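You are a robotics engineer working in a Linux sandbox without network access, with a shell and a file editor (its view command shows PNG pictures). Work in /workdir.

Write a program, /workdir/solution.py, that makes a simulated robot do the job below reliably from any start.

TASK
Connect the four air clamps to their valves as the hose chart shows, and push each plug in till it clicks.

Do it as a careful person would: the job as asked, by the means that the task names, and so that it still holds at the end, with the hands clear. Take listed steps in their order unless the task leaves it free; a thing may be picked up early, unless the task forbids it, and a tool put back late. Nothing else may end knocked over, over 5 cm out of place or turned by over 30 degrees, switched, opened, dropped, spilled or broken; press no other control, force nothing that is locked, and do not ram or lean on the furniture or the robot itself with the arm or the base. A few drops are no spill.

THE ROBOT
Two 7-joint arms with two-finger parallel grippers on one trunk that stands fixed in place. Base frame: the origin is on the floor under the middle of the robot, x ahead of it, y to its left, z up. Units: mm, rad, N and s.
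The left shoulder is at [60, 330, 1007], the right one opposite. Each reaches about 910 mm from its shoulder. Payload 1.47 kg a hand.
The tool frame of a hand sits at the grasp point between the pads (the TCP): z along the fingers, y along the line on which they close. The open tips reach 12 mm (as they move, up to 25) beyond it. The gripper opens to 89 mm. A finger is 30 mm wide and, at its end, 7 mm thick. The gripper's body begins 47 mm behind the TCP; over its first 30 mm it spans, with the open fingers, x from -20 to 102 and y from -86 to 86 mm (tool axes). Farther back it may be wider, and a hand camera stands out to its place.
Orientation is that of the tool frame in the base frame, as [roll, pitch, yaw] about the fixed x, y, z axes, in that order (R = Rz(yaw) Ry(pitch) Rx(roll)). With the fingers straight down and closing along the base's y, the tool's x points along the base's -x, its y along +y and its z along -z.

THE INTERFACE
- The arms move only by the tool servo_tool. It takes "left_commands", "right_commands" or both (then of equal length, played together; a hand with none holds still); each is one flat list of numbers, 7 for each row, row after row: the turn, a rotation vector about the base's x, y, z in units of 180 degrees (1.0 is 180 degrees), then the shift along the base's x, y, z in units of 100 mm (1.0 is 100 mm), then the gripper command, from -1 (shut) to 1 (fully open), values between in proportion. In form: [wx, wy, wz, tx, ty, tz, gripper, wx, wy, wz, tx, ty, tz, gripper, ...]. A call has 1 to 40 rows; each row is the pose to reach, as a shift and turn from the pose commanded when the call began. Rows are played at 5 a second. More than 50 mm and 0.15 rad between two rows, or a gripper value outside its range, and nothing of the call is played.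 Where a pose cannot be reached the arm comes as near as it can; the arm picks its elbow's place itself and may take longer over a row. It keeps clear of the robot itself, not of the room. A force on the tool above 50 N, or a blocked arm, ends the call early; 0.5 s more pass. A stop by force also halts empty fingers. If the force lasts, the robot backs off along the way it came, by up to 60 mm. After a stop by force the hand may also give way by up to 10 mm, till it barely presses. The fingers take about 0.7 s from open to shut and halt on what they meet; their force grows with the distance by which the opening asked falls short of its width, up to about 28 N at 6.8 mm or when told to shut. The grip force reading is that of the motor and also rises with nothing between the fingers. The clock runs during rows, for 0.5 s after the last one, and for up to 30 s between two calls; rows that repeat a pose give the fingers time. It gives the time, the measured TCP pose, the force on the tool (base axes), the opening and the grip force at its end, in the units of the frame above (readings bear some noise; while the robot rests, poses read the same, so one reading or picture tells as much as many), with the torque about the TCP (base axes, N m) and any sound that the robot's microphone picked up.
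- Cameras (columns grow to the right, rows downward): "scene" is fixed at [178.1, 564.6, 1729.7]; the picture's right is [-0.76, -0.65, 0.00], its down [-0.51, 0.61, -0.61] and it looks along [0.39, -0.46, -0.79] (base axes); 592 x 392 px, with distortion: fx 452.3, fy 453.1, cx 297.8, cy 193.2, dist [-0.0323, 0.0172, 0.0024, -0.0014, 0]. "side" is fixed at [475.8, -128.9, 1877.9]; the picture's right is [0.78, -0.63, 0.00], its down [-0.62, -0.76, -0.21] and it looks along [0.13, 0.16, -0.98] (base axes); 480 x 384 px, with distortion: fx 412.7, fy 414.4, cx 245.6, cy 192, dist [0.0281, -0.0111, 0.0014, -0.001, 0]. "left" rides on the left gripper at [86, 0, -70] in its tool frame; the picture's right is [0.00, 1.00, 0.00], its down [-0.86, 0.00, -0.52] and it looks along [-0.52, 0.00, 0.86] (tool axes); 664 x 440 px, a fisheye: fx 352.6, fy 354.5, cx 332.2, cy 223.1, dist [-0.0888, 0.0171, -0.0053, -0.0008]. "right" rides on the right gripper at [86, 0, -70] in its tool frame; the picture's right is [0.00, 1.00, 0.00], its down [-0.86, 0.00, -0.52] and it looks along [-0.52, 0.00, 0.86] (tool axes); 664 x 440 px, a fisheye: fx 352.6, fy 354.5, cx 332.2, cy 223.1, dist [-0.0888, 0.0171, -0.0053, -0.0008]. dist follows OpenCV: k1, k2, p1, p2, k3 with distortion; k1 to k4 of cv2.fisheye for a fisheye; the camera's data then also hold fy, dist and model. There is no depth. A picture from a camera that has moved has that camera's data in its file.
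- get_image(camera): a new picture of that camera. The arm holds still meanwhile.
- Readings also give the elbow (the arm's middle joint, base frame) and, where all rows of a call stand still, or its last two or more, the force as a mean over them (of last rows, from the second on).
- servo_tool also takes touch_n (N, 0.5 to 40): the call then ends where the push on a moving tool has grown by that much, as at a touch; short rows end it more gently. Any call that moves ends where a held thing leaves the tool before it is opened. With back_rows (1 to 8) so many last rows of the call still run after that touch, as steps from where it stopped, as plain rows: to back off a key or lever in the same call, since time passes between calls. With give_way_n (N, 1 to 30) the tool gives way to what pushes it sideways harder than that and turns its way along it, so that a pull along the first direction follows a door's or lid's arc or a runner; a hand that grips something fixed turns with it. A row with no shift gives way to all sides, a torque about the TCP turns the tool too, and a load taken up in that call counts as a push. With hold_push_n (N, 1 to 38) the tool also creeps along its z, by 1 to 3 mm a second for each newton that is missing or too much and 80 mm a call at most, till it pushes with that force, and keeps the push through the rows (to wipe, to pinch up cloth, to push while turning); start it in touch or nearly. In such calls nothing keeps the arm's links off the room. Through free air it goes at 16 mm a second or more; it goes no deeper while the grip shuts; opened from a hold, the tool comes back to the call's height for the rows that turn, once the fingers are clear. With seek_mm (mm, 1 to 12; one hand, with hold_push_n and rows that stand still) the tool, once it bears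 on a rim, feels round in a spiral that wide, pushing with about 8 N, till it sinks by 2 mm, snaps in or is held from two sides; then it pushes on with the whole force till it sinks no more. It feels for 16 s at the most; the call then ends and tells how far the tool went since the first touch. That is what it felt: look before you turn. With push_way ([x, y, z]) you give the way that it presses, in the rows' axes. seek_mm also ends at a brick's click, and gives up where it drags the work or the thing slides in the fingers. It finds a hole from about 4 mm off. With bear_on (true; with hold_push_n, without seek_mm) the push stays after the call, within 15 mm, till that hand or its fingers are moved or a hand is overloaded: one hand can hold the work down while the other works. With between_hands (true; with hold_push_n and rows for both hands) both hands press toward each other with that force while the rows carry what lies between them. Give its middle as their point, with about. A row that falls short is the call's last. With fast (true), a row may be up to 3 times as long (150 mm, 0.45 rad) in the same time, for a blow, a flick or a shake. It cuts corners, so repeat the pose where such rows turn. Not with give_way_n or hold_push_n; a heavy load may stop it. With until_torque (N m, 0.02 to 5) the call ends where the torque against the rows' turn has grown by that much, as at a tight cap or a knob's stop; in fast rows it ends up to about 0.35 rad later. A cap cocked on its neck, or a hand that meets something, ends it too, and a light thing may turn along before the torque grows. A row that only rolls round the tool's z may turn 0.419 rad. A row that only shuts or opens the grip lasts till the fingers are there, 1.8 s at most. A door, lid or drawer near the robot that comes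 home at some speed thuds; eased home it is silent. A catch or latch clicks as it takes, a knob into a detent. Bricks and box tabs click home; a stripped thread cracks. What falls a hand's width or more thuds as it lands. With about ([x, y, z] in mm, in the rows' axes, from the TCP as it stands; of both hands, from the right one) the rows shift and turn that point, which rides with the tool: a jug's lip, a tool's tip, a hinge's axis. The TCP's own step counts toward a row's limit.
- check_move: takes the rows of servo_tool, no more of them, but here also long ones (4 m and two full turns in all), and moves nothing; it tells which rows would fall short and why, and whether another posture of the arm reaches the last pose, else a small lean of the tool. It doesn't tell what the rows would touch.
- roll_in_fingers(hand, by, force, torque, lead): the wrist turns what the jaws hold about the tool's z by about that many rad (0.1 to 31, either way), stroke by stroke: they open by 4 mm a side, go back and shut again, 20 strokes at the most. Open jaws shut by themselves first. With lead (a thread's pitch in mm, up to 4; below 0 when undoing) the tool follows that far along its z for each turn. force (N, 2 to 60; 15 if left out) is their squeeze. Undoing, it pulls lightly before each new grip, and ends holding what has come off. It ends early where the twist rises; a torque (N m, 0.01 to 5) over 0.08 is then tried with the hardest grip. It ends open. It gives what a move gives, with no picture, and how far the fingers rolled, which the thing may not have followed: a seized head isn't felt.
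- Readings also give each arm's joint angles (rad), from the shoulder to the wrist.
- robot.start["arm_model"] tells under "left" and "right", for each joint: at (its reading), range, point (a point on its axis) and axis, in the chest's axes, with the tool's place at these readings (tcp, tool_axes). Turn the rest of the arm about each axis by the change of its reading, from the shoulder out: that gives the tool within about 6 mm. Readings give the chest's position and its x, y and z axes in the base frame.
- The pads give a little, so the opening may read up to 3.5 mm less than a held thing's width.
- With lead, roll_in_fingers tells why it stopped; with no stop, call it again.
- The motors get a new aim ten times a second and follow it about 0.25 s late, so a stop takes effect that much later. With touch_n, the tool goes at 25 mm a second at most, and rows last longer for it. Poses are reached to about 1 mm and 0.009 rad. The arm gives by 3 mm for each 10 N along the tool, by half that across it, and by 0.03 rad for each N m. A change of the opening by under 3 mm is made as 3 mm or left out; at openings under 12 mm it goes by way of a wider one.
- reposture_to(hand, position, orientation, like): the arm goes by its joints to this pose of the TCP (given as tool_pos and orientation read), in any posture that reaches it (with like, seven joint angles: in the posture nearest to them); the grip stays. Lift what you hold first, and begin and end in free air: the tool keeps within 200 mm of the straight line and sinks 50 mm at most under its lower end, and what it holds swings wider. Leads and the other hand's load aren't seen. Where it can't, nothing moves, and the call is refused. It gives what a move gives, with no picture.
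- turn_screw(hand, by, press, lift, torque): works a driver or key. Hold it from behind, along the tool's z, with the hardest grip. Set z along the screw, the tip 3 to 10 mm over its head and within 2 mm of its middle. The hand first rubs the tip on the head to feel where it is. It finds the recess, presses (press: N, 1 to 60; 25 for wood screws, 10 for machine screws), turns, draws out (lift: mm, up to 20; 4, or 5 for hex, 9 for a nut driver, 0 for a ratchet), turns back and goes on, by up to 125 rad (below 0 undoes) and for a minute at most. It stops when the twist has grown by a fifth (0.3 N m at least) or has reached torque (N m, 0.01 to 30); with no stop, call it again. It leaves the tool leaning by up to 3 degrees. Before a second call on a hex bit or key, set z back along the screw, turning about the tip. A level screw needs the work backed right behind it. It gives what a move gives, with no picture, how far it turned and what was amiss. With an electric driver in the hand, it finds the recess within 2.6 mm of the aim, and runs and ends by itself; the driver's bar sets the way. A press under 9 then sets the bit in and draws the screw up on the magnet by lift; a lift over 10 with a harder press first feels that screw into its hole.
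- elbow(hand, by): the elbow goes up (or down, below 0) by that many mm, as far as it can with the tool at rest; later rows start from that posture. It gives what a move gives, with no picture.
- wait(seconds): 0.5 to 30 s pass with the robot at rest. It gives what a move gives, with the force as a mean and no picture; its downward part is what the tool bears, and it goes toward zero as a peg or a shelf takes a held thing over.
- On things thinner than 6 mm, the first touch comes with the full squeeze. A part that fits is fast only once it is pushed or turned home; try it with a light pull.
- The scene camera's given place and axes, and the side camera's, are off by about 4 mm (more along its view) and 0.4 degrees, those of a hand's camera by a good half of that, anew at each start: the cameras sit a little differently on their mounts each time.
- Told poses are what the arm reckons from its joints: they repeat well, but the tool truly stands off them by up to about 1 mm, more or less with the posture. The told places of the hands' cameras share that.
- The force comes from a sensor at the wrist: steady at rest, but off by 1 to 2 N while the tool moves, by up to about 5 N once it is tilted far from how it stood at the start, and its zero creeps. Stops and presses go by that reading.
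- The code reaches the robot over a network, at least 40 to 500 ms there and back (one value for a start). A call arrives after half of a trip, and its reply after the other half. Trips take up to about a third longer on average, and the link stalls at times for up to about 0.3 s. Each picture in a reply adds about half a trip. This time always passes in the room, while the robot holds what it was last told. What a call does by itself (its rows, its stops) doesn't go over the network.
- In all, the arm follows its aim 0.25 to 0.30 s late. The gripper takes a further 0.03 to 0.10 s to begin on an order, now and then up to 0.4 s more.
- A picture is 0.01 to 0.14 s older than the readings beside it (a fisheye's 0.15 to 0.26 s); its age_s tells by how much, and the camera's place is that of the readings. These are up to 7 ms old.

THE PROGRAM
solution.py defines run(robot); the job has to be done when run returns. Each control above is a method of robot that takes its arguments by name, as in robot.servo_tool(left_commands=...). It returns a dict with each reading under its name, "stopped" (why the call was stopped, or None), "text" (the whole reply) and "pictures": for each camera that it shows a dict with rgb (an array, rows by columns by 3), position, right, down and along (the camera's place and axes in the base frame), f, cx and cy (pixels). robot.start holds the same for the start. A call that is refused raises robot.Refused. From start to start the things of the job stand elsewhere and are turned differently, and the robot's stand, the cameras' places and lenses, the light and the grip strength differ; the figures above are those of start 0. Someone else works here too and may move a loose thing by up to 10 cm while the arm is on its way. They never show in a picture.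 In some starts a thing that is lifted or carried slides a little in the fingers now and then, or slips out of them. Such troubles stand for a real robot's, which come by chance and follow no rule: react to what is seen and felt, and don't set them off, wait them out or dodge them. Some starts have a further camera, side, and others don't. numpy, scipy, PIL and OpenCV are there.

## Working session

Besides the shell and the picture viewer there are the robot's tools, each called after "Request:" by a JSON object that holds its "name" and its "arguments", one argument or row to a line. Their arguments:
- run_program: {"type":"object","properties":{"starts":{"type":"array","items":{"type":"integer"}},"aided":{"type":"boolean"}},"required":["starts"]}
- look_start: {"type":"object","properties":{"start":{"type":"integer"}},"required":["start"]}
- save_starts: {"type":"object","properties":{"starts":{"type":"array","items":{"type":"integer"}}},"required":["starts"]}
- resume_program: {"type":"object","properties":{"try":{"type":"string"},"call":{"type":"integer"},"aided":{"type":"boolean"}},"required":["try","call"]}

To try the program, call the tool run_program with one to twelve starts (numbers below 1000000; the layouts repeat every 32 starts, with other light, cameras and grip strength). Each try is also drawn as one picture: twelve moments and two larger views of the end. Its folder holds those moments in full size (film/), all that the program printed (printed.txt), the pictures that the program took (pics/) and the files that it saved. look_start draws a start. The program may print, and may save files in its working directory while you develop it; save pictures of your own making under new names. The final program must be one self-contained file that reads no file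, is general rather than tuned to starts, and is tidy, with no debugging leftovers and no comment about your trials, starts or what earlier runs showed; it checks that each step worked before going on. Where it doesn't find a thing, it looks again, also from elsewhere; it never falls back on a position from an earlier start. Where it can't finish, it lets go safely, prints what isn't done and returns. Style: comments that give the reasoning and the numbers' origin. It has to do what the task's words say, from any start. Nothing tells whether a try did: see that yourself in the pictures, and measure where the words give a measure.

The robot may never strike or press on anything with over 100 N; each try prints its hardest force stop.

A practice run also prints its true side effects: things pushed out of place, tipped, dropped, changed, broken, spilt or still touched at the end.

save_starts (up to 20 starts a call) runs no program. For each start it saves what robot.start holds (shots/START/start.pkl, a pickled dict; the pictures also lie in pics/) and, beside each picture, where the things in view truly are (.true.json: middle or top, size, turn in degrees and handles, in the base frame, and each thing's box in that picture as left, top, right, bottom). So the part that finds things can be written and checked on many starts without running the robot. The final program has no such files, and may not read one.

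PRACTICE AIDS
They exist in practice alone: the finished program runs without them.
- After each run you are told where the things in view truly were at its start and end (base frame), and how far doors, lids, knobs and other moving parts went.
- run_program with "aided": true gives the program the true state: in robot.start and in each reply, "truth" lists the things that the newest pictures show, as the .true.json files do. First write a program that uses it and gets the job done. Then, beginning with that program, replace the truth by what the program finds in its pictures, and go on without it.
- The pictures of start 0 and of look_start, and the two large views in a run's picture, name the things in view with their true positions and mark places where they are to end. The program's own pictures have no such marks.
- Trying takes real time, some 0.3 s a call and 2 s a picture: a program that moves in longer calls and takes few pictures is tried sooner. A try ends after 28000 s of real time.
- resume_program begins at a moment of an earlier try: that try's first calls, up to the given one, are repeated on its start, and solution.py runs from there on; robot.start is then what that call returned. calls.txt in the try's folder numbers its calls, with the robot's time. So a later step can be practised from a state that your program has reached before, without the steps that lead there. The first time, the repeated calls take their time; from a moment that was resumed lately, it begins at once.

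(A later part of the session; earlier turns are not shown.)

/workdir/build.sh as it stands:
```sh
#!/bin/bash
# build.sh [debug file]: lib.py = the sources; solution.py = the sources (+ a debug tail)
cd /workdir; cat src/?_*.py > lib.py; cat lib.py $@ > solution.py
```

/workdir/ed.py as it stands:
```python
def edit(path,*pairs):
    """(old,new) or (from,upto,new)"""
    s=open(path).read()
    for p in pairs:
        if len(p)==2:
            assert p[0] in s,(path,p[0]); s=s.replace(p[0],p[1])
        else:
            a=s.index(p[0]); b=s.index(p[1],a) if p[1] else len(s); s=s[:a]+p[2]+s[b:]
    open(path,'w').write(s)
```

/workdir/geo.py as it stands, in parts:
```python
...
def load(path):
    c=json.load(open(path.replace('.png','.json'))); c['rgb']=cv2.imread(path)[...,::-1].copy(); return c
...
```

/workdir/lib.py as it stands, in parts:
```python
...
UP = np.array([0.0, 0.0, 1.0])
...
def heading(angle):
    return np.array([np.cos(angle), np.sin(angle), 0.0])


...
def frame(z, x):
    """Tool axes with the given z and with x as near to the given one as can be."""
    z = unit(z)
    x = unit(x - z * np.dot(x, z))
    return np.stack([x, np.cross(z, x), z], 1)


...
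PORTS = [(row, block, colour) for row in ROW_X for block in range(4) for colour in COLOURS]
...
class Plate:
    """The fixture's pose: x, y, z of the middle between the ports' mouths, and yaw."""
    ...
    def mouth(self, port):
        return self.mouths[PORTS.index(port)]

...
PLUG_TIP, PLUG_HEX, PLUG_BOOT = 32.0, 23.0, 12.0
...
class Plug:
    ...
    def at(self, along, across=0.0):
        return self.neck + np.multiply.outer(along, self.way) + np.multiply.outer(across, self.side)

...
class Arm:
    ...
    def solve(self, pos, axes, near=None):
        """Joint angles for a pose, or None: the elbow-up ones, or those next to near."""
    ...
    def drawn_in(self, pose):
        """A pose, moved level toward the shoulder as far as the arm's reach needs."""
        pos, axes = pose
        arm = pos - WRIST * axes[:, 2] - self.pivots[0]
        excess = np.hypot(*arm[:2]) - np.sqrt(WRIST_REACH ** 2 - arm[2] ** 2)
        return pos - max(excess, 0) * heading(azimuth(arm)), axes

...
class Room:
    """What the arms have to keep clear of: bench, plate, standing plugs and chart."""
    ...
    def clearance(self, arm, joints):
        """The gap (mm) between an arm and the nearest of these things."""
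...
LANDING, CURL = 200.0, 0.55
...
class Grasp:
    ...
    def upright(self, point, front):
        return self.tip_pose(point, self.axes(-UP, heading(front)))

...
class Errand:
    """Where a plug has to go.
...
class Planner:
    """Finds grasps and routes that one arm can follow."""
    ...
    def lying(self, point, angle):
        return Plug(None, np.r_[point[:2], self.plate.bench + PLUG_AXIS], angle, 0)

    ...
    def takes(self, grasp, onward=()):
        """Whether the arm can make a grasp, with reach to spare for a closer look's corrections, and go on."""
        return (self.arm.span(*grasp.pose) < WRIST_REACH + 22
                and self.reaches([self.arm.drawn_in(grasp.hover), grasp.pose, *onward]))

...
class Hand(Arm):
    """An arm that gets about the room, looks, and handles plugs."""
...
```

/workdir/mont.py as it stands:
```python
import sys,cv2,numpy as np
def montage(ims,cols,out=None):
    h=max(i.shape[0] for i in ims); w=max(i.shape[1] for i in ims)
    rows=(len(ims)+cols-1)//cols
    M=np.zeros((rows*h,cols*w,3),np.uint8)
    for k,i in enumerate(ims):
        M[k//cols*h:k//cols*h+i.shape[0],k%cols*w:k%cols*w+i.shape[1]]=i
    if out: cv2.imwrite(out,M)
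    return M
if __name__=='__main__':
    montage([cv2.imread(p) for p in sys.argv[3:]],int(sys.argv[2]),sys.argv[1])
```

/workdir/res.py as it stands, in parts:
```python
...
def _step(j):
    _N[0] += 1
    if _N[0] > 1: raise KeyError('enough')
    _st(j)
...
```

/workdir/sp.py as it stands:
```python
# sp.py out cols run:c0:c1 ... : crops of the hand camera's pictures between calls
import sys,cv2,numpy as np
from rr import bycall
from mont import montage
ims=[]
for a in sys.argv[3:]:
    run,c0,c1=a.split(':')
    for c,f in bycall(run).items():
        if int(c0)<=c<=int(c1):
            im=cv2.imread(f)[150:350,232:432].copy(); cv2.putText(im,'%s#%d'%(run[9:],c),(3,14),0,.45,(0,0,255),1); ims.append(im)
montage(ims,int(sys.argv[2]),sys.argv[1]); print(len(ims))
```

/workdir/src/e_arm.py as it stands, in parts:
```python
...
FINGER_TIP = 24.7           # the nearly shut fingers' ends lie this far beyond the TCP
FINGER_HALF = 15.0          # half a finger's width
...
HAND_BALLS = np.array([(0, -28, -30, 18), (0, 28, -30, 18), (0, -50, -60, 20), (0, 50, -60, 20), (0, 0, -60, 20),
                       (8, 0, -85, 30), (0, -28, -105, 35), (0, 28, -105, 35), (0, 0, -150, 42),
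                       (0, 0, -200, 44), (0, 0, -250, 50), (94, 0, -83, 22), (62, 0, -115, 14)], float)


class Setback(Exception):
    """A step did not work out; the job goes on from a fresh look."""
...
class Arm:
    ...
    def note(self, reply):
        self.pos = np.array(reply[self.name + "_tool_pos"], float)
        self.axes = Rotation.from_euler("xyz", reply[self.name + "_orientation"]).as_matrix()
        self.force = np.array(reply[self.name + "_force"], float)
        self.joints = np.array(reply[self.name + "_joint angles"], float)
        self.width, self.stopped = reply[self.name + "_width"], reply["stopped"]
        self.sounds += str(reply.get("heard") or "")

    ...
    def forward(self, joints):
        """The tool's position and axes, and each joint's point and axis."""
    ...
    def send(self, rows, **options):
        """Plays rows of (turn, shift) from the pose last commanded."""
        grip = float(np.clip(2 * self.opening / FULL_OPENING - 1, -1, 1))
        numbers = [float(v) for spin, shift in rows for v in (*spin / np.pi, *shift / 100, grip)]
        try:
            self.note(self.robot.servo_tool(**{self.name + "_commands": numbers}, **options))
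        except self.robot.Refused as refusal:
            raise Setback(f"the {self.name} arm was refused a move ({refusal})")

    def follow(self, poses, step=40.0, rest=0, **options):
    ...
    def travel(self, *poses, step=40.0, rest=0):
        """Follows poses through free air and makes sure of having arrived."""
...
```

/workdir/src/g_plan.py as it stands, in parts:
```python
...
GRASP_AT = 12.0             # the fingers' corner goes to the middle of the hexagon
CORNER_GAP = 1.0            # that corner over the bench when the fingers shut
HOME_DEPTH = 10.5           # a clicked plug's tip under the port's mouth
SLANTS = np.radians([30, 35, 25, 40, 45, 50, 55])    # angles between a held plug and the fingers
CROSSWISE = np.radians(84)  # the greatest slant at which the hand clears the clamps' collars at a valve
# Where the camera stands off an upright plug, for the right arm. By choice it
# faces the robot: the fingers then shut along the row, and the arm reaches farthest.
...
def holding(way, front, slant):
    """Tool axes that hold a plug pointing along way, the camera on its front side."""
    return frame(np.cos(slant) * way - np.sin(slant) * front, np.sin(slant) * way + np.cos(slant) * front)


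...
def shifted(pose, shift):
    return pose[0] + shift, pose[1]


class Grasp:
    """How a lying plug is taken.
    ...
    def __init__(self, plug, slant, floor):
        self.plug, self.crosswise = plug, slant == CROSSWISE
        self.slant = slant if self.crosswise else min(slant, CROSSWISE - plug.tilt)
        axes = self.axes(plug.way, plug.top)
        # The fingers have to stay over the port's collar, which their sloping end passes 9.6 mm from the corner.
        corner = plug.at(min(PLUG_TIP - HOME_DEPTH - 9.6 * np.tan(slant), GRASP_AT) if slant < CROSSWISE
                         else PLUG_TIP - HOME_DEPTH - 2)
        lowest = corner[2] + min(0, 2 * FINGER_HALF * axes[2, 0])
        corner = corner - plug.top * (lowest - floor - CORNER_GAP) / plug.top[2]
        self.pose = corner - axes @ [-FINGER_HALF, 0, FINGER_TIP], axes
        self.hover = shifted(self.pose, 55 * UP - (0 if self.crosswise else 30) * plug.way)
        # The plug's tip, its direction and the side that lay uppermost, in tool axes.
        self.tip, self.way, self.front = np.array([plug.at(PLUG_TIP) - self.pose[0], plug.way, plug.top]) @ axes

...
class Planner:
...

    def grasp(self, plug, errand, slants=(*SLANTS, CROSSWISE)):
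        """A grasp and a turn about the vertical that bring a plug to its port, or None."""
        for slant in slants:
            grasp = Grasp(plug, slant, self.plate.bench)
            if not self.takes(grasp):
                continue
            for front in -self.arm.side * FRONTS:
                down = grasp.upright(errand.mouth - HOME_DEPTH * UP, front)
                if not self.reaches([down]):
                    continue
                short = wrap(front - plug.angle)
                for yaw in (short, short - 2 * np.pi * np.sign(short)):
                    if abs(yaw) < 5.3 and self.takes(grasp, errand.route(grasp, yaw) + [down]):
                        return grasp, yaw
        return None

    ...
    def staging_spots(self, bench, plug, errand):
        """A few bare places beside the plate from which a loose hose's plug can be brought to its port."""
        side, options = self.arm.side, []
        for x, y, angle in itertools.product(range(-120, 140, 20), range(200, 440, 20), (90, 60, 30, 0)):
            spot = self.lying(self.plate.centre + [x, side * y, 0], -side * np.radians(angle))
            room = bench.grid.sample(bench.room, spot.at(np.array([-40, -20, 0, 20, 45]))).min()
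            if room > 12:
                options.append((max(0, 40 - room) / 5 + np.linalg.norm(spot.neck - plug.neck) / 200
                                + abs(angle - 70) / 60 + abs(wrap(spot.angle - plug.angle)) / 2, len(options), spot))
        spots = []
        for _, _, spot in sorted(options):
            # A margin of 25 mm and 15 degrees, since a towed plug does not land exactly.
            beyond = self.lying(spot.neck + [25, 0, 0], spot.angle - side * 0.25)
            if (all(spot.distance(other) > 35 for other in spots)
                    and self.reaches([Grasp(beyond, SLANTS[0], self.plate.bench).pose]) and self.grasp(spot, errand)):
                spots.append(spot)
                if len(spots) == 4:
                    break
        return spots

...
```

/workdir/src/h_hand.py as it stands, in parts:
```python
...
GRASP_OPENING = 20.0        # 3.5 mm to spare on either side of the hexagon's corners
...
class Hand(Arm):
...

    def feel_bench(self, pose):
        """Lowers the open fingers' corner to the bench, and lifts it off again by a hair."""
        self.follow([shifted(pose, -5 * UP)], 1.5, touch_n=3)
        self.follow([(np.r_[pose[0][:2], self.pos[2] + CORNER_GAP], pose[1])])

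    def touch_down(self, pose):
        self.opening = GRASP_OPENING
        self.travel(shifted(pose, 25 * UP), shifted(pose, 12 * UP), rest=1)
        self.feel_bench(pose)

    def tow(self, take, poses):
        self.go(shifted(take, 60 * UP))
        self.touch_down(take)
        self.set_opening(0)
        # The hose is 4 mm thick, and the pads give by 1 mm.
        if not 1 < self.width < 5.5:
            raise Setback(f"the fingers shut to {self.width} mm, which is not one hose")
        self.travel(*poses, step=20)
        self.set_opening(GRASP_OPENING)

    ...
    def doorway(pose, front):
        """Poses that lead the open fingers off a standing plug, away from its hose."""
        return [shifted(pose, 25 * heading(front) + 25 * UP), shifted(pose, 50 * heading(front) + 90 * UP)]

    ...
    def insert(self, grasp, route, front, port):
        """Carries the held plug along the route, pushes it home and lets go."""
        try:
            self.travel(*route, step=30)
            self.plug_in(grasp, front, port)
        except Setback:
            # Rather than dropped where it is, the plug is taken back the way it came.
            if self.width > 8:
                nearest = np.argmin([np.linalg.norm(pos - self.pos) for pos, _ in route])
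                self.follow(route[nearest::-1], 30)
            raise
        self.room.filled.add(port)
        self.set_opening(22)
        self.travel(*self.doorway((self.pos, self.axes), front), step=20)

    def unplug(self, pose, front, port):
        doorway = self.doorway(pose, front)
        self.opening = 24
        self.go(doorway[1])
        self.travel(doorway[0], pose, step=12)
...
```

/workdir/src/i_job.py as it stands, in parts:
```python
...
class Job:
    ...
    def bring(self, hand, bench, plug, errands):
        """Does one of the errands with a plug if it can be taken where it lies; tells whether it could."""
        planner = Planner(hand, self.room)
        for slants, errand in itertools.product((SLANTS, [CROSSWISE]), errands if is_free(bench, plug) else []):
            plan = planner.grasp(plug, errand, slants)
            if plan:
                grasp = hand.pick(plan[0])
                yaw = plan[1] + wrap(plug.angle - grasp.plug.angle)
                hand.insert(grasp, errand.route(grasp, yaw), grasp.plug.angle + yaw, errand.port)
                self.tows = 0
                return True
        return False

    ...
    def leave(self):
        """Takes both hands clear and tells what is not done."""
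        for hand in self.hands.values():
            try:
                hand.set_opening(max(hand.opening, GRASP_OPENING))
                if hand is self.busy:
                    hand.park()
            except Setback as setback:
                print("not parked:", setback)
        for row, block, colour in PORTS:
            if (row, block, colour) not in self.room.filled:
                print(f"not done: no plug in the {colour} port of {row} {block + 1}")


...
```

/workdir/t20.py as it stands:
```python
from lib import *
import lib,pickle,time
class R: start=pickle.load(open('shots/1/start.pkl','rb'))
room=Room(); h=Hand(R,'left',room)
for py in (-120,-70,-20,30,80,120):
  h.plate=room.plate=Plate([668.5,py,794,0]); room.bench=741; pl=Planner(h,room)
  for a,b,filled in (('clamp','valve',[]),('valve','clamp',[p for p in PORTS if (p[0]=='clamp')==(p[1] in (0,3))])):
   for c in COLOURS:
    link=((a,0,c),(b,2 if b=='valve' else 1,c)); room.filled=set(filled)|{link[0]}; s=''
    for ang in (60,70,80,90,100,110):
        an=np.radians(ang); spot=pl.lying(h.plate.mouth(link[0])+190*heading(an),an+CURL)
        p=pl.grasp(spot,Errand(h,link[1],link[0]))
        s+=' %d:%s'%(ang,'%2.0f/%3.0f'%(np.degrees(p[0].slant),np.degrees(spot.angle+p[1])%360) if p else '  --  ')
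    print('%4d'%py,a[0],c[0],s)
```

```bash
cd /workdir; cat > /tmp/e1.py <<'E'
from ed import edit
edit('src/e_arm.py',
('''                       (8, 0, -85, 30), (0, -28, -105, 35), (0, 28, -105, 35), (0, 0, -150, 42),
''','''                       (8, 0, -85, 30), (0, -28, -105, 35), (0, 28, -105, 35), (0, 0, -150, 42),
                       (-38, 0, -92, 22), (-38, 0, -104, 20),
'''),
('''        except self.robot.Refused as refusal:
            raise Setback(f"the {self.name} arm was refused a posture ({refusal})")
''','''        except self.robot.Refused:
            # Rows through the same postures do as well, only more slowly.
            self.travel(*[self.forward(step)[:2] for step in np.linspace(self.joints, joints, 13)[1:]])
'''))
edit('src/g_plan.py',
('CORNER_GAP = 1.0 ','CORNER_GAP = 0.5 '),
('SLANTS = np.radians([30, 35, 25, 40, 45, 50, 55])    # angles between a held plug and the fingers\n','# Where the camera stands',
'''# Angles between a held plug and the fingers. Of the crosswise ones, the first holds best and
# the second is the greatest at which the hand clears the clamps while it is at a valve.
SLANTS, CROSSWISE = np.radians([35, 30, 40, 45, 50, 55]), np.radians([86, 65])
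'''),
('''        self.plug, self.crosswise = plug, slant == CROSSWISE
''','''        # The plug's tip, its direction''',
'''        self.plug, self.slant, self.crosswise = plug, slant, slant in CROSSWISE
        axes = holding(plug.way, plug.top, slant)
        # The fingers have to stay over the port's collar, which their sloping end passes 9.6 mm from the corner.
        corner = plug.at(min(PLUG_TIP - HOME_DEPTH - min(9.6 * np.tan(slant), 2 * FINGER_HALF + 2), GRASP_AT))
        lowest = corner[2] + min(0, 2 * FINGER_HALF * axes[2, 0])
        corner = corner - plug.top * (lowest - floor - CORNER_GAP) / plug.top[2]
        self.pose = corner - axes @ [-FINGER_HALF, 0, FINGER_TIP], self.axes(plug.way, plug.top)
        self.hover = ((plug.at(5) + 75 * UP, frame(-UP, -plug.way)) if self.crosswise
                      else shifted(self.pose, 55 * UP - 30 * plug.way))
'''),
('slants=(*SLANTS, CROSSWISE)','slants=(*SLANTS, *CROSSWISE)'),
('Grasp(beyond, SLANTS[0],','Grasp(beyond, SLANTS.min(),'))
edit('src/h_hand.py',
('    def feel_bench(self','    def tow(self',
'''    def touch_down(self, pose):
        """Sets the open fingers' corner on the bench, whose height is known to 1 mm."""
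        self.opening = GRASP_OPENING
        self.travel(shifted(pose, 25 * UP), shifted(pose, 10 * UP), rest=1)
        self.travel(shifted(pose, -1.5 * UP), step=3)

'''),
('''        self.travel(*self.doorway((self.pos, self.axes), front), step=20)
''','''        self.travel(*self.doorway((self.pos, self.axes), front), step=20)
        if grasp.crosswise:
            # A level hand has its elbow out, and from there a move by the joints would dip to the plate.
            self.travel(shifted((self.pos, frame(-UP, -heading(front))), 70 * UP))
            self.note(self.robot.elbow(hand=self.name, by=300))
'''))
edit('src/i_job.py',('(SLANTS, [CROSSWISE])','(SLANTS, CROSSWISE)'),
('''        for row, block, colour in PORTS:
            if (row''','''

def run''','''        missing = [f"{row} {block + 1} {colour}" for row, block, colour in PORTS
                   if (row, block, colour) not in self.room.filled]
        if missing:
            print("not done, no plug in:", ", ".join(missing))
'''))
E
python3 /tmp/e1.py 2>&1 || PYTHONPATH=. python3 /tmp/e1.py; ./build.sh debug_tail.py res.py; python3 t20.py; python3 lg.py 025_start33 | head -5
```

```text
-120 c b  60:  --   70:  --   80:  --   90:  --   100:  --   110:40/200
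-120 c y  60:  --   70:  --   80:  --   90:  --   100:  --   110:  --  
-120 v b  60:  --   70:  --   80:  --   90:  --   100:  --   110:  --  
-120 v y  60:  --   70:  --   80:  --   90:  --   100:  --   110:  --  
 -70 c b  60:  --   70:  --   80:  --   90:40/185 100:40/200 110:35/200
 -70 c y  60:  --   70:  --   80:  --   90:  --   100:40/200 110:40/200
 -70 v b  60:  --   70:  --   80:  --   90:  --   100:  --   110:  --  
 -70 v y  60:  --   70:  --   80:  --   90:  --   100:  --   110:  --  
 -20 c b  60:  --   70:40/185 80:40/185 90:35/185 100:35/200 110:35/200
 -20 c y  60:  --   70:  --   80:  --   90:40/185 100:35/200 110:35/200
 -20 v b  60:  --   70:  --   80:  --   90:  --   100:  --   110:55/200
 -20 v y  60:  --   70:  --   80:  --   90:  --   100:  --   110:  --  
  30 c b  60:35/185 70:35/185 80:35/185 90:35/185 100:35/200 110:35/200
  30 c y  60:  --   70:40/185 80:40/185 90:35/185 100:35/200 110:35/200
  30 v b  60:  --   70:  --   80:  --   90:  --   100:  --   110:55/200
  30 v y  60:  --   70:  --   80:  --   90:  --   100:  --   110:55/200
  80 c b  60:35/185 70:35/185 80:35/185 90:35/185 100:35/200 110:35/200
  80 c y  60:  --   70:35/185 80:35/185 90:35/185 100:35/200 110:35/200
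  80 v b  60:  --   70:  --   80:  --   90:  --   100:  --   110:55/200
  80 v y  60:  --   70:  --   80:  --   90:  --   100:  --   110:55/200
 120 c b  60:35/185 70:35/185 80:35/185 90:35/185 100:35/200 110:35/200
 120 c y  60:  --   70:35/185 80:35/185 90:35/185 100:35/200 110:35/200
 120 v b  60:  --   70:  --   80:  --   90:  --   100:  --   110:55/200
 120 v y  60:  --   70:  --   80:  --   90:  --   100:  --   110:55/200

  79 #51 B l >C1y/30 rg y(701,176,-100|0.77) 
 165 #110 F l >V3y/84 -0.7/-0 rg !shut 0.0 mm t
 245 #160 F l fe=None UNPLUG [pop#166] >C1y/30 CHK(1,-0.7)
 328 #211 F l >V3y/84 -0.7/0 rg !shut 0.0 mm t
```

```bash
cd /workdir; cat > t24.py <<'E'
from lib import *
import pickle
np.set_printoptions(precision=1,suppress=True,linewidth=160)
class R: start=pickle.load(open('shots/1/start.pkl','rb'))
room=Room(); h=Hand(R,'left',room)
h.plate=room.plate=Plate([668.5,-70,794,0]); room.bench=741; pl=Planner(h,room)
for link in ((('clamp',0,'yellow'),('valve',2,'yellow')),(('valve',0,'yellow'),('clamp',1,'yellow'))):
  an=np.radians(90); spot=pl.lying(h.plate.mouth(link[0])+190*heading(an),an+CURL); e=Errand(h,link[1],link[0])
  for s in CROSSWISE:
    g=Grasp(spot,s,741); print(np.degrees(s),g.crosswise,pl.takes(g),g.tip)
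    for p in (g.hover,g.pose,g.upright(e.mouth-HOME_DEPTH*UP,np.radians(185))):
        q=h.solve(*p); print('  ',p[0],q, None if q is None else room.clearance(h,q))
E
python3 t24.py
```

```text
86.0 True True [27.7 -0.  22.7]
   [622.4 226.3 821.5] [ 0.4  0.5 -0.3  1.8  0.2  0.9 -1. ] 92.51329899710345
   [623.6 224.3 767.2] [ 0.4  0.7 -0.3  1.7  0.2  0.8 -0.9] 38.13033062552222
   [ 687.5 -130.1  757.4] [ 1.4  1.6 -1.1  1.2 -0.9  0.5  2.4] -36.89177893524504
65.0 True True [15.3 -0.  33.3]
   [622.4 226.3 821.5] [ 0.4  0.5 -0.3  1.8  0.2  0.9 -1. ] 92.51329899710345
   [622.9 225.5 770.2] [ 0.5  0.9 -0.3  1.4 -0.   1.3 -0.7] 21.935111293332184
   [ 675.5 -131.2  783.7] [ 1.4  1.4 -1.   1.4 -0.4  0.2  1.8] -15.591605396038176
86.0 True True [27.7 -0.  22.7]
   [709.4 226.3 821.5] [ 0.3  0.8 -0.3  1.3  0.2  1.1 -1. ] 92.49413139994601
   [710.6 224.3 767.2] [ 0.3  0.9 -0.2  1.2  0.2  1.  -0.9] 38.119021352489426
   [600.5 -50.1 757.4] [ 1.9  2.  -1.3  1.9 -0.1  0.1  2.1] -37.09344561442833
65.0 True False [15.3 -0.  33.3]
   [709.4 226.3 821.5] [ 0.3  0.8 -0.3  1.3  0.2  1.1 -1. ] 92.49413139994601
   [709.9 225.5 770.2] None None
   [588.5 -51.2 783.7] [ 1.8  1.4 -1.2  2.   0.1 -0.1  1.5] -3.573480682080344
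```

```bash
cd /workdir; sed -i 's/plug.way, plug.top\]) @ axes/plug.way, plug.top]) @ self.pose[1]/' src/g_plan.py; ./build.sh debug_tail.py res.py; python3 t24.py; python3 t20.py
```

```text
86.0 True True [-27.7   0.   22.7]
   [622.4 226.3 821.5] [ 0.4  0.5 -0.3  1.8  0.2  0.9 -1. ] 92.51329899710345
   [623.6 224.3 767.2] [ 0.4  0.7 -0.3  1.7  0.2  0.8 -0.9] 38.13033062552222
   [ 691.4 -129.8  812.8] [ 1.5  1.8 -1.4  1.3 -0.3  0.3  2. ] -22.0
65.0 True True [-15.3   0.   33.3]
   [622.4 226.3 821.5] [ 0.4  0.5 -0.3  1.8  0.2  0.9 -1. ] 92.51329899710345
   [622.9 225.5 770.2] [ 0.5  0.9 -0.3  1.4 -0.   1.3 -0.7] 21.935111293332184
   [ 688.4 -130.1  811.4] [ 1.4  1.3 -1.   1.4 -0.4  0.2  1.7] 12.116574680476674
86.0 True True [-27.7   0.   22.7]
   [709.4 226.3 821.5] [ 0.3  0.8 -0.3  1.3  0.2  1.1 -1. ] 92.49413139994601
   [710.6 224.3 767.2] [ 0.3  0.9 -0.2  1.2  0.2  1.  -0.9] 38.119021352489426
   [604.4 -49.8 812.8] [ 1.9  1.9 -1.3  1.9  0.2  0.   1.8] 9.161736801939817
65.0 True False [-15.3   0.   33.3]
   [709.4 226.3 821.5] [ 0.3  0.8 -0.3  1.3  0.2  1.1 -1. ] 92.49413139994601
   [709.9 225.5 770.2] None None
   [601.4 -50.1 811.4] [ 1.8  1.4 -1.2  2.   0.  -0.1  1.5] 24.13897979875037
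-120 c b  60:  --   70:65/185 80:65/185 90:65/185 100:65/185 110:40/200
-120 c y  60:  --   70:  --   80:65/185 90:65/185 100:65/185 110:65/185
-120 v b  60:  --   70:  --   80:86/185 90:86/185 100:86/185 110:86/185
-120 v y  60:  --   70:  --   80:  --   90:86/185 100:86/185 110:86/185
 -70 c b  60:65/185 70:65/185 80:65/185 90:40/185 100:40/200 110:35/200
 -70 c y  60:  --   70:  --   80:65/185 90:65/185 100:40/200 110:40/200
 -70 v b  60:  --   70:  --   80:86/185 90:86/185 100:86/185 110:86/185
 -70 v y  60:  --   70:  --   80:86/185 90:86/185 100:86/185 110:86/185
 -20 c b  60:65/185 70:40/185 80:40/185 90:35/185 100:35/200 110:35/200
 -20 c y  60:  --   70:  --   80:65/185 90:40/185 100:35/200 110:35/200
 -20 v b  60:  --   70:  --   80:86/185 90:86/185 100:86/185 110:55/200
 -20 v y  60:  --   70:  --   80:86/185 90:86/185 100:86/185 110:86/185
  30 c b  60:35/185 70:35/185 80:35/185 90:35/185 100:35/200 110:35/200
  30 c y  60:  --   70:40/185 80:40/185 90:35/185 100:35/200 110:35/200
  30 v b  60:  --   70:  --   80:86/200 90:86/200 100:86/200 110:55/200
  30 v y  60:  --   70:  --   80:86/200 90:86/200 100:86/200 110:55/200
  80 c b  60:35/185 70:35/185 80:35/185 90:35/185 100:35/200 110:35/200
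  80 c y  60:  --   70:35/185 80:35/185 90:35/185 100:35/200 110:35/200
  80 v b  60:  --   70:  --   80:86/200 90:86/200 100:86/200 110:55/200
  80 v y  60:  --   70:  --   80:86/200 90:86/200 100:86/200 110:55/200
 120 c b  60:35/185 70:35/185 80:35/185 90:35/185 100:35/200 110:35/200
 120 c y  60:  --   70:35/185 80:35/185 90:35/185 100:35/200 110:35/200
 120 v b  60:  --   70:  --   80:86/200 90:86/200 100:86/200 110:55/200
 120 v y  60:  --   70:  --   80:86/200 90:86/200 100:86/200 110:55/200
```

```bash
cd /workdir; sed -i 's/if _N\[0\] > 1:/if _N[0] > 3:/' res.py; ./build.sh debug_tail.py res.py
```

```text
(no output)
```

Request:
{"name": "resume_program", "arguments": {
  "try": "025_start33",
  "call": 102,
  "aided": true
}}

```text
start 33: the program ran to its end; ended at 395 s after 159 calls; force stops 0; side effects: none; picture: runs/027_start33/film.png
truly, at the start (base frame, mm): blue hose middle [573.0, 264.0, 743.0]; blue hose plug middle [569.0, 157.0, 746.0], turned 78.0 degrees; blue hose plug middle [532.0, 165.0, 746.0], turned 78.0 degrees; yellow hose middle [608.0, -430.0, 743.0]; yellow hose plug middle [610.0, -323.0, 746.0], turned 99.0 degrees; yellow hose plug middle [572.0, -329.0, 746.0], turned 99.0 degrees; blue hose middle [730.0, -320.0, 746.0]; blue hose plug middle [806.0, -245.0, 746.0], turned 47.0 degrees; blue hose plug middle [768.0, -242.0, 746.0], turned 160.0 degrees; yellow hose middle [696.0, 273.0, 743.0]; yellow hose plug middle [699.0, 166.0, 746.0], turned 81.0 degrees; yellow hose plug middle [661.0, 172.0, 746.0], turned 81.0 degrees; blue hose middle [761.0, 257.0, 743.0]; blue hose plug middle [770.0, 150.0, 746.0], turned 85.0 degrees; blue hose plug middle [732.0, 153.0, 746.0], turned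 84.0 degrees; yellow hose middle [745.0, -435.0, 743.0]
truly, at the end (base frame, mm): blue hose middle [706.0, 6.0, 850.0]; blue hose plug middle [625.0, 68.0, 806.0], turned -168.0 degrees; blue hose plug middle [712.0, -92.0, 806.0], turned 155.0 degrees; yellow hose middle [608.0, -430.0, 743.0]; yellow hose plug middle [610.0, -323.0, 746.0], turned 99.0 degrees; yellow hose plug middle [572.0, -329.0, 746.0], turned 99.0 degrees; blue hose middle [730.0, -320.0, 746.0]; blue hose plug middle [806.0, -245.0, 746.0], turned 47.0 degrees; blue hose plug middle [768.0, -242.0, 746.0], turned 160.0 degrees; yellow hose middle [706.0, -33.0, 848.0]; yellow hose plug middle [624.0, 32.0, 807.0], turned -173.0 degrees; yellow hose plug middle [711.0, -128.0, 807.0], turned 130.0 degrees; blue hose middle [761.0, 257.0, 743.0]; blue hose plug middle [770.0, 150.0, 746.0], turned 85.0 degrees; blue hose plug middle [732.0, 153.0, 746.0], turned 84.0 degrees; yellow hose middle [745.0, -435.0, 743.0]
trying again: the left arm fell short of a pose (None)
trying again: the left arm fell short of a pose (None)
end t=395 real=199 calls=159
```

```bash
cd /workdir; python3 lg.py 027_start33; grep -B5 -A3 "! \|PRINT" runs/027_start33/log.txt | cut -c1-150 | head -40
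```

```text
 164 #7 F l >V3y/65 rg !left arm fell short of a pose (None)
 251 #65 B l >C1b/35 rg b(571,167,-104|0.79) 
 335 #123 F l >V3b/65 !left arm fell short of a pose (None)
 231.0 #52 < press_home  = True
 232.4 #53     servo 2 [ 706.5 -129.2  816. ] F [-0.3  0.2  1. ] w 22.0 q [ 1.3  1.4 -1.1  1.3 -0.2  0.3  1.5]   
 234.4 #54     servo 6 [ 656.5 -133.2  906.6] F [-0.1  0.2  0.9] w 22.0 q [ 1.5  1.2 -1.1  1.5 -0.2  0.3  1.4]   
 236.7 #55     servo 9 [ 656.  -132.5  957. ] F [-0.3  0.4  0.4] w 22.0 q [ 0.8  1.1 -0.4  0.4  0.2  1.4  0.7]   SHORT
 237.7 #56     servo 3 [ 654.8 -132.7  957. ] F [-0.5  0.1  0.6] w 22.0 q [ 0.8  1.1 -0.4  0.4  0.2  1.4  0.7]   SHORT
 237.7 #56 ! bring the left arm fell short of a pose (None)
 237.7 #56 ! finish the left arm fell short of a pose (None)
 237.7 #56 PRINT trying again: the left arm fell short of a pose (None)
 238.8 #57     servo 2 [ 654.9 -132.6  956.9] F [-0.4 -0.2  0.7] w 19.2 q [ 0.8  1.1 -0.4  0.4  0.2  1.4  0.7]   
 242.7 #58     repos 0 [635.9 324.4 961.9] F [-0.2  0.1  0.5] w 19.2 q [ 0.3  0.2 -0.4  1.9  0.3  0.9 -1.8]   
 243.7 #59     servo 1 [636.1 324.3 962. ] F [-0.2  0.1  0.5] w 19.2 q [ 0.3  0.2 -0.4  1.9  0.3  0.9 -1.8]   
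--
 386.4 #154 < press_home  = True
 387.7 #155     servo 2 [688.6 -94.6 813.8] F [-0.2  0.1  1. ] w 22.4 q [ 1.5  1.4 -1.1  1.5 -0.1  0.1  1.5]   
 389.9 #156     servo 6 [639.  -99.  903.5] F [-0.4  0.2  1. ] w 22.4 q [ 1.7  1.2 -1.2  1.7 -0.1  0.1  1.4]   
 392.6 #157     servo 9 [639.  -98.8 965.3] F [0.1 0.2 0.5] w 22.4 q [ 0.7  1.1 -0.4  0.4  0.3  1.6  0.7]   SHORT
 393.6 #158     servo 2 [638.9 -98.8 965. ] F [0.1 0.1 0.4] w 22.4 q [ 0.7  1.1 -0.4  0.4  0.3  1.6  0.7]   SHORT
 393.6 #158 ! bring the left arm fell short of a pose (None)
 393.6 #158 ! finish the left arm fell short of a pose (None)
 393.6 #158 PRINT trying again: the left arm fell short of a pose (None)
 394.8 #159     servo 2 [638.9 -98.9 965. ] F [0.2 0.2 0.6] w 19.2 q [ 0.7  1.1 -0.4  0.4  0.3  1.6  0.7]   
 394.8 #159 PRINT end t=395 real=199 calls=159
```

```bash
cd /workdir; cat > /tmp/e2.py <<'E'
from ed import edit
edit('src/h_hand.py',
('''            self.travel(shifted((self.pos, frame(-UP, -heading(front))), 70 * UP))
            self.note(self.robot.elbow(hand=self.name, by=300))
''','''            self.travel(self.drawn_in((self.pos + 60 * UP, frame(-UP, -heading(front)))))
'''))
E
PYTHONPATH=. python3 /tmp/e2.py; ./build.sh debug_tail.py; awk '$1>535 && $1<605' runs/025_start38/log.txt | cut -c1-100 | grep -v "plugs\|hoses" | sed 's/ w .*//' | head -70
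```

```text
 542.6 #331     servo 40 [604.3 129.1 864.4] F [ 0.9 -0.1 -0.3]
 543.8 #332     servo 1 [603.8 130.9 847.4] F [ 0.7  0.5 -0.3]
 545.0 #334 < sight = -0.2/-22.0
 551.7 #335     servo 27 [604.6 129.5 827.4] F [ 0.7  0.5 -0.1]
 552.7 #336     servo 1 [603.5 129.8 829. ] F [ 0.7  0.4 -0.3]
 554.1 #337     servo 3 [604.5 129.2 829.1] F [ 0.5  0.4 -0.4]
 555.2 #338     servo 1 [604.7 129.6 826.8] F [ 0.8  1.2 -0.5]
 556.4 #339     servo 1 [604.7 129.2 825.3] F [0.  0.7 0.4]
 557.4 #340     servo 1 [604.6 129.2 825.2] F [-1.   1.3  2.9]
 558.7 #341     servo 2 [604.4 129.2 825.1] F [-1.6  1.5  7. ]
 559.9 #342     servo 2 [604.5 129.1 825.1] F [-1.6  1.5 10.7]
 561.5 #343     servo 4 [605.  129.3 826.9] F [ 1.   0.3 -0.5]
 561.5 #343 < seat  = None
 562.5 #344     servo 1 [604.6 129.7 831.5] F [ 0.7  0.4 -0.3]
 563.5 #345     servo 1 [600.2 129.  830.2] F [ 0.6  0.3 -0.6]
 564.9 #346     servo 3 [600.7 129.2 828.9] F [ 0.5  0.4 -0.3]
 565.9 #347     servo 1 [600.5 129.3 826.8] F [ 0.6  0.9 -0.3]
 566.9 #348     servo 1 [600.4 129.7 825.5] F [0.  0.5 1.6]
 568.0 #349     servo 2 [600.4 129.6 825.5] F [0.  0.8 5.9]
 569.2 #350     servo 2 [600.5 129.4 825.5] F [-0.6  1.  10.3]
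 570.4 #351     servo 2 [600.4 129.5 825.4] F [-0.9  1.4 13.7]
 572.2 #352     servo 5 [599.9 129.5 826.1] F [ 0.7  0.3 -0.5]
 572.2 #352 < seat  = None
 573.4 #353     servo 2 [600.3 129.3 833.4] F [ 0.7  0.7 -0.6]
 574.4 #354     servo 1 [608.7 129.9 829.8] F [ 1.1  0.5 -0.4]
 575.9 #355     servo 3 [608.  131.1 828.3] F [0.8 0.5 0. ]
 576.9 #356     servo 1 [608.  131.1 826.5] F [ 1.   0.6 -0.1]
 577.9 #357     servo 1 [608.3 131.2 825.6] F [0.2 1.  1.5]
 578.9 #358     servo 1 [608.2 131.2 825.5] F [-0.9  1.8  5.7]
 580.1 #359     servo 2 [608.2 131.1 825.4] F [-1.1  2.1  9.4]
 581.3 #360     servo 2 [608.8 131.1 825.4] F [ 0.8  2.1 12.7]
 583.1 #361     servo 5 [608.7 130.5 825.9] F [ 0.8  0.6 -0.1]
 583.1 #361 < seat  = None
 584.3 #362     servo 2 [609.1 130.3 833.2] F [0.7 0.1 0.3]
 585.3 #363     servo 1 [595.6 130.1 829.6] F [ 0.6  0.5 -0.4]
 586.9 #364     servo 3 [596.4 129.  828.4] F [ 0.5  0.5 -0.2]
 587.9 #365     servo 1 [596.6 129.  826.6] F [ 1.   0.3 -0.3]
 588.9 #366     servo 1 [596.5 128.9 825.5] F [-0.2  0.8  1.1]
 589.9 #367     servo 1 [596.5 128.8 825.4] F [-0.6  0.7  3.7]
 591.1 #368     servo 2 [596.4 128.8 825.2] F [-0.8  1.   7.7]
 592.4 #369     servo 2 [596.3 128.7 825. ] F [-1.   1.7 11.9]
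 594.0 #370     servo 4 [597.1 128.4 825.9] F [ 0.6  0.7 -0.4]
 594.0 #370 < seat  = None
 595.2 #371     servo 2 [596.7 128.2 833.6] F [ 0.6  0.6 -0.6]
 596.2 #372     servo 1 [612.8 130.2 830.1] F [ 0.8  0.4 -0.4]
 597.6 #373     servo 3 [611.7 130.8 827.8] F [ 0.6  0.4 -0.4]
 598.6 #374     servo 1 [611.6 130.7 826.5] F [ 0.6  0.5 -0.3]
 599.6 #375     servo 1 [611.5 130.8 825.5] F [0.2 0.9 1.8]
 600.8 #376     servo 2 [611.4 130.8 825.3] F [-0.1  0.6  6. ]
 602.0 #377     servo 2 [611.5 130.7 825.3] F [-0.4  1.3  9.8]
 603.2 #378     servo 2 [611.4 130.7 825.1] F [-0.6  0.7 13.6]
```

```bash
cd /workdir; python3 sp.py v/a.png 6 025_start38:328:400 025_start38:420:515 025_start38:690:700 025_start38:780:845
```

```text
10
```

View /workdir/v/a.png

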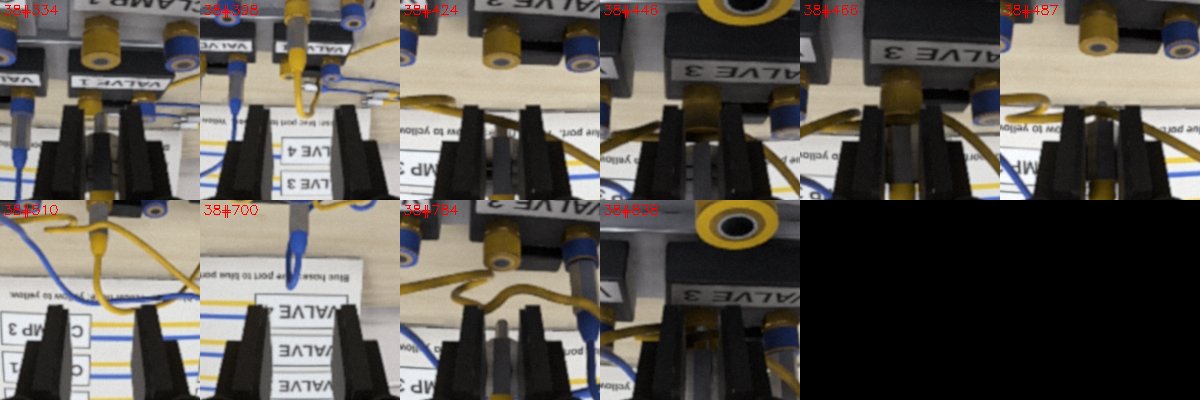

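```bash
cd /workdir; awk '$1>604 && $1<632' runs/025_start38/log.txt | cut -c1-100 | grep -v "plugs\|hoses" | sed 's/ w .*//' | head -30
```

```text
 605.2 #379     servo 5 [611.3 130.9 826. ] F [ 0.7  0.5 -0.3]
 605.2 #379 < seat  = None
 606.4 #380     servo 2 [612.  130.9 832.4] F [ 0.9  0.8 -0.2]
 607.4 #381     servo 1 [604.3 130.1 830.1] F [ 1.   0.8 -0.1]
 608.8 #382     servo 3 [604.4 129.7 829.1] F [ 0.7  0.4 -0.4]
 609.8 #383     servo 1 [604.2 129.5 827.1] F [ 0.8  0.6 -0.3]
 611.0 #384     servo 1 [604.4 129.9 825. ] F [1.8 1.3 1. ]
 612.0 #385     servo 1 [604.4 129.7 823.9] F [1.4 2.6 3.1]
 613.2 #386     servo 2 [604.5 129.9 823.4] F [1.1 1.6 5.6]
 614.4 #387     servo 2 [604.4 130.  822.6] F [3.4 1.1 7.8]
 615.6 #388     servo 2 [604.5 130.1 821.5] F [ 1.2  1.8 11.1]
 615.6 #388 < seat  = [ 0.7  0.4 -0.4]
 616.8 #389     servo 2 [604.4 129.9 821. ] F [ 2.4  1.4 15.3]
 618.0 #390     servo 2 [604.1 130.  820.2] F [ 1.7  1.9 19.1]
 619.3 #391     servo 2 [604.4 130.  819.5] F [ 0.5  2.4 21.4]
 620.5 #392     servo 2 [603.6 130.4 816.3] F [ 2.5  1.5 20.1]
 621.7 #393     servo 2 [602.7 130.3 812. ] F [ 5.   0.8 17.1]
 623.7 #394     servo 6 [602.7 130.2 812.1] F [ 3.9 -0.4 -0.1]
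 623.7 #394 < press_home  = True
 625.1 #395     servo 2 [602.2 131.4 811.8] F [ 0.9  1.  -0.1]
 627.2 #396     servo 6 [551.8 127.6 902.1] F [ 0.7  0.9 -0.1]
 628.6 #398 truez [806.0]
 628.6 #398 < bring l . y(697,255,-104|0.77) (EC1y@82 EC1y@87 EC1y@77) = True
 630.1 #399     servo 2 [552.  127.2 950.8] F [ 0.6  0.4 -0.4]
```

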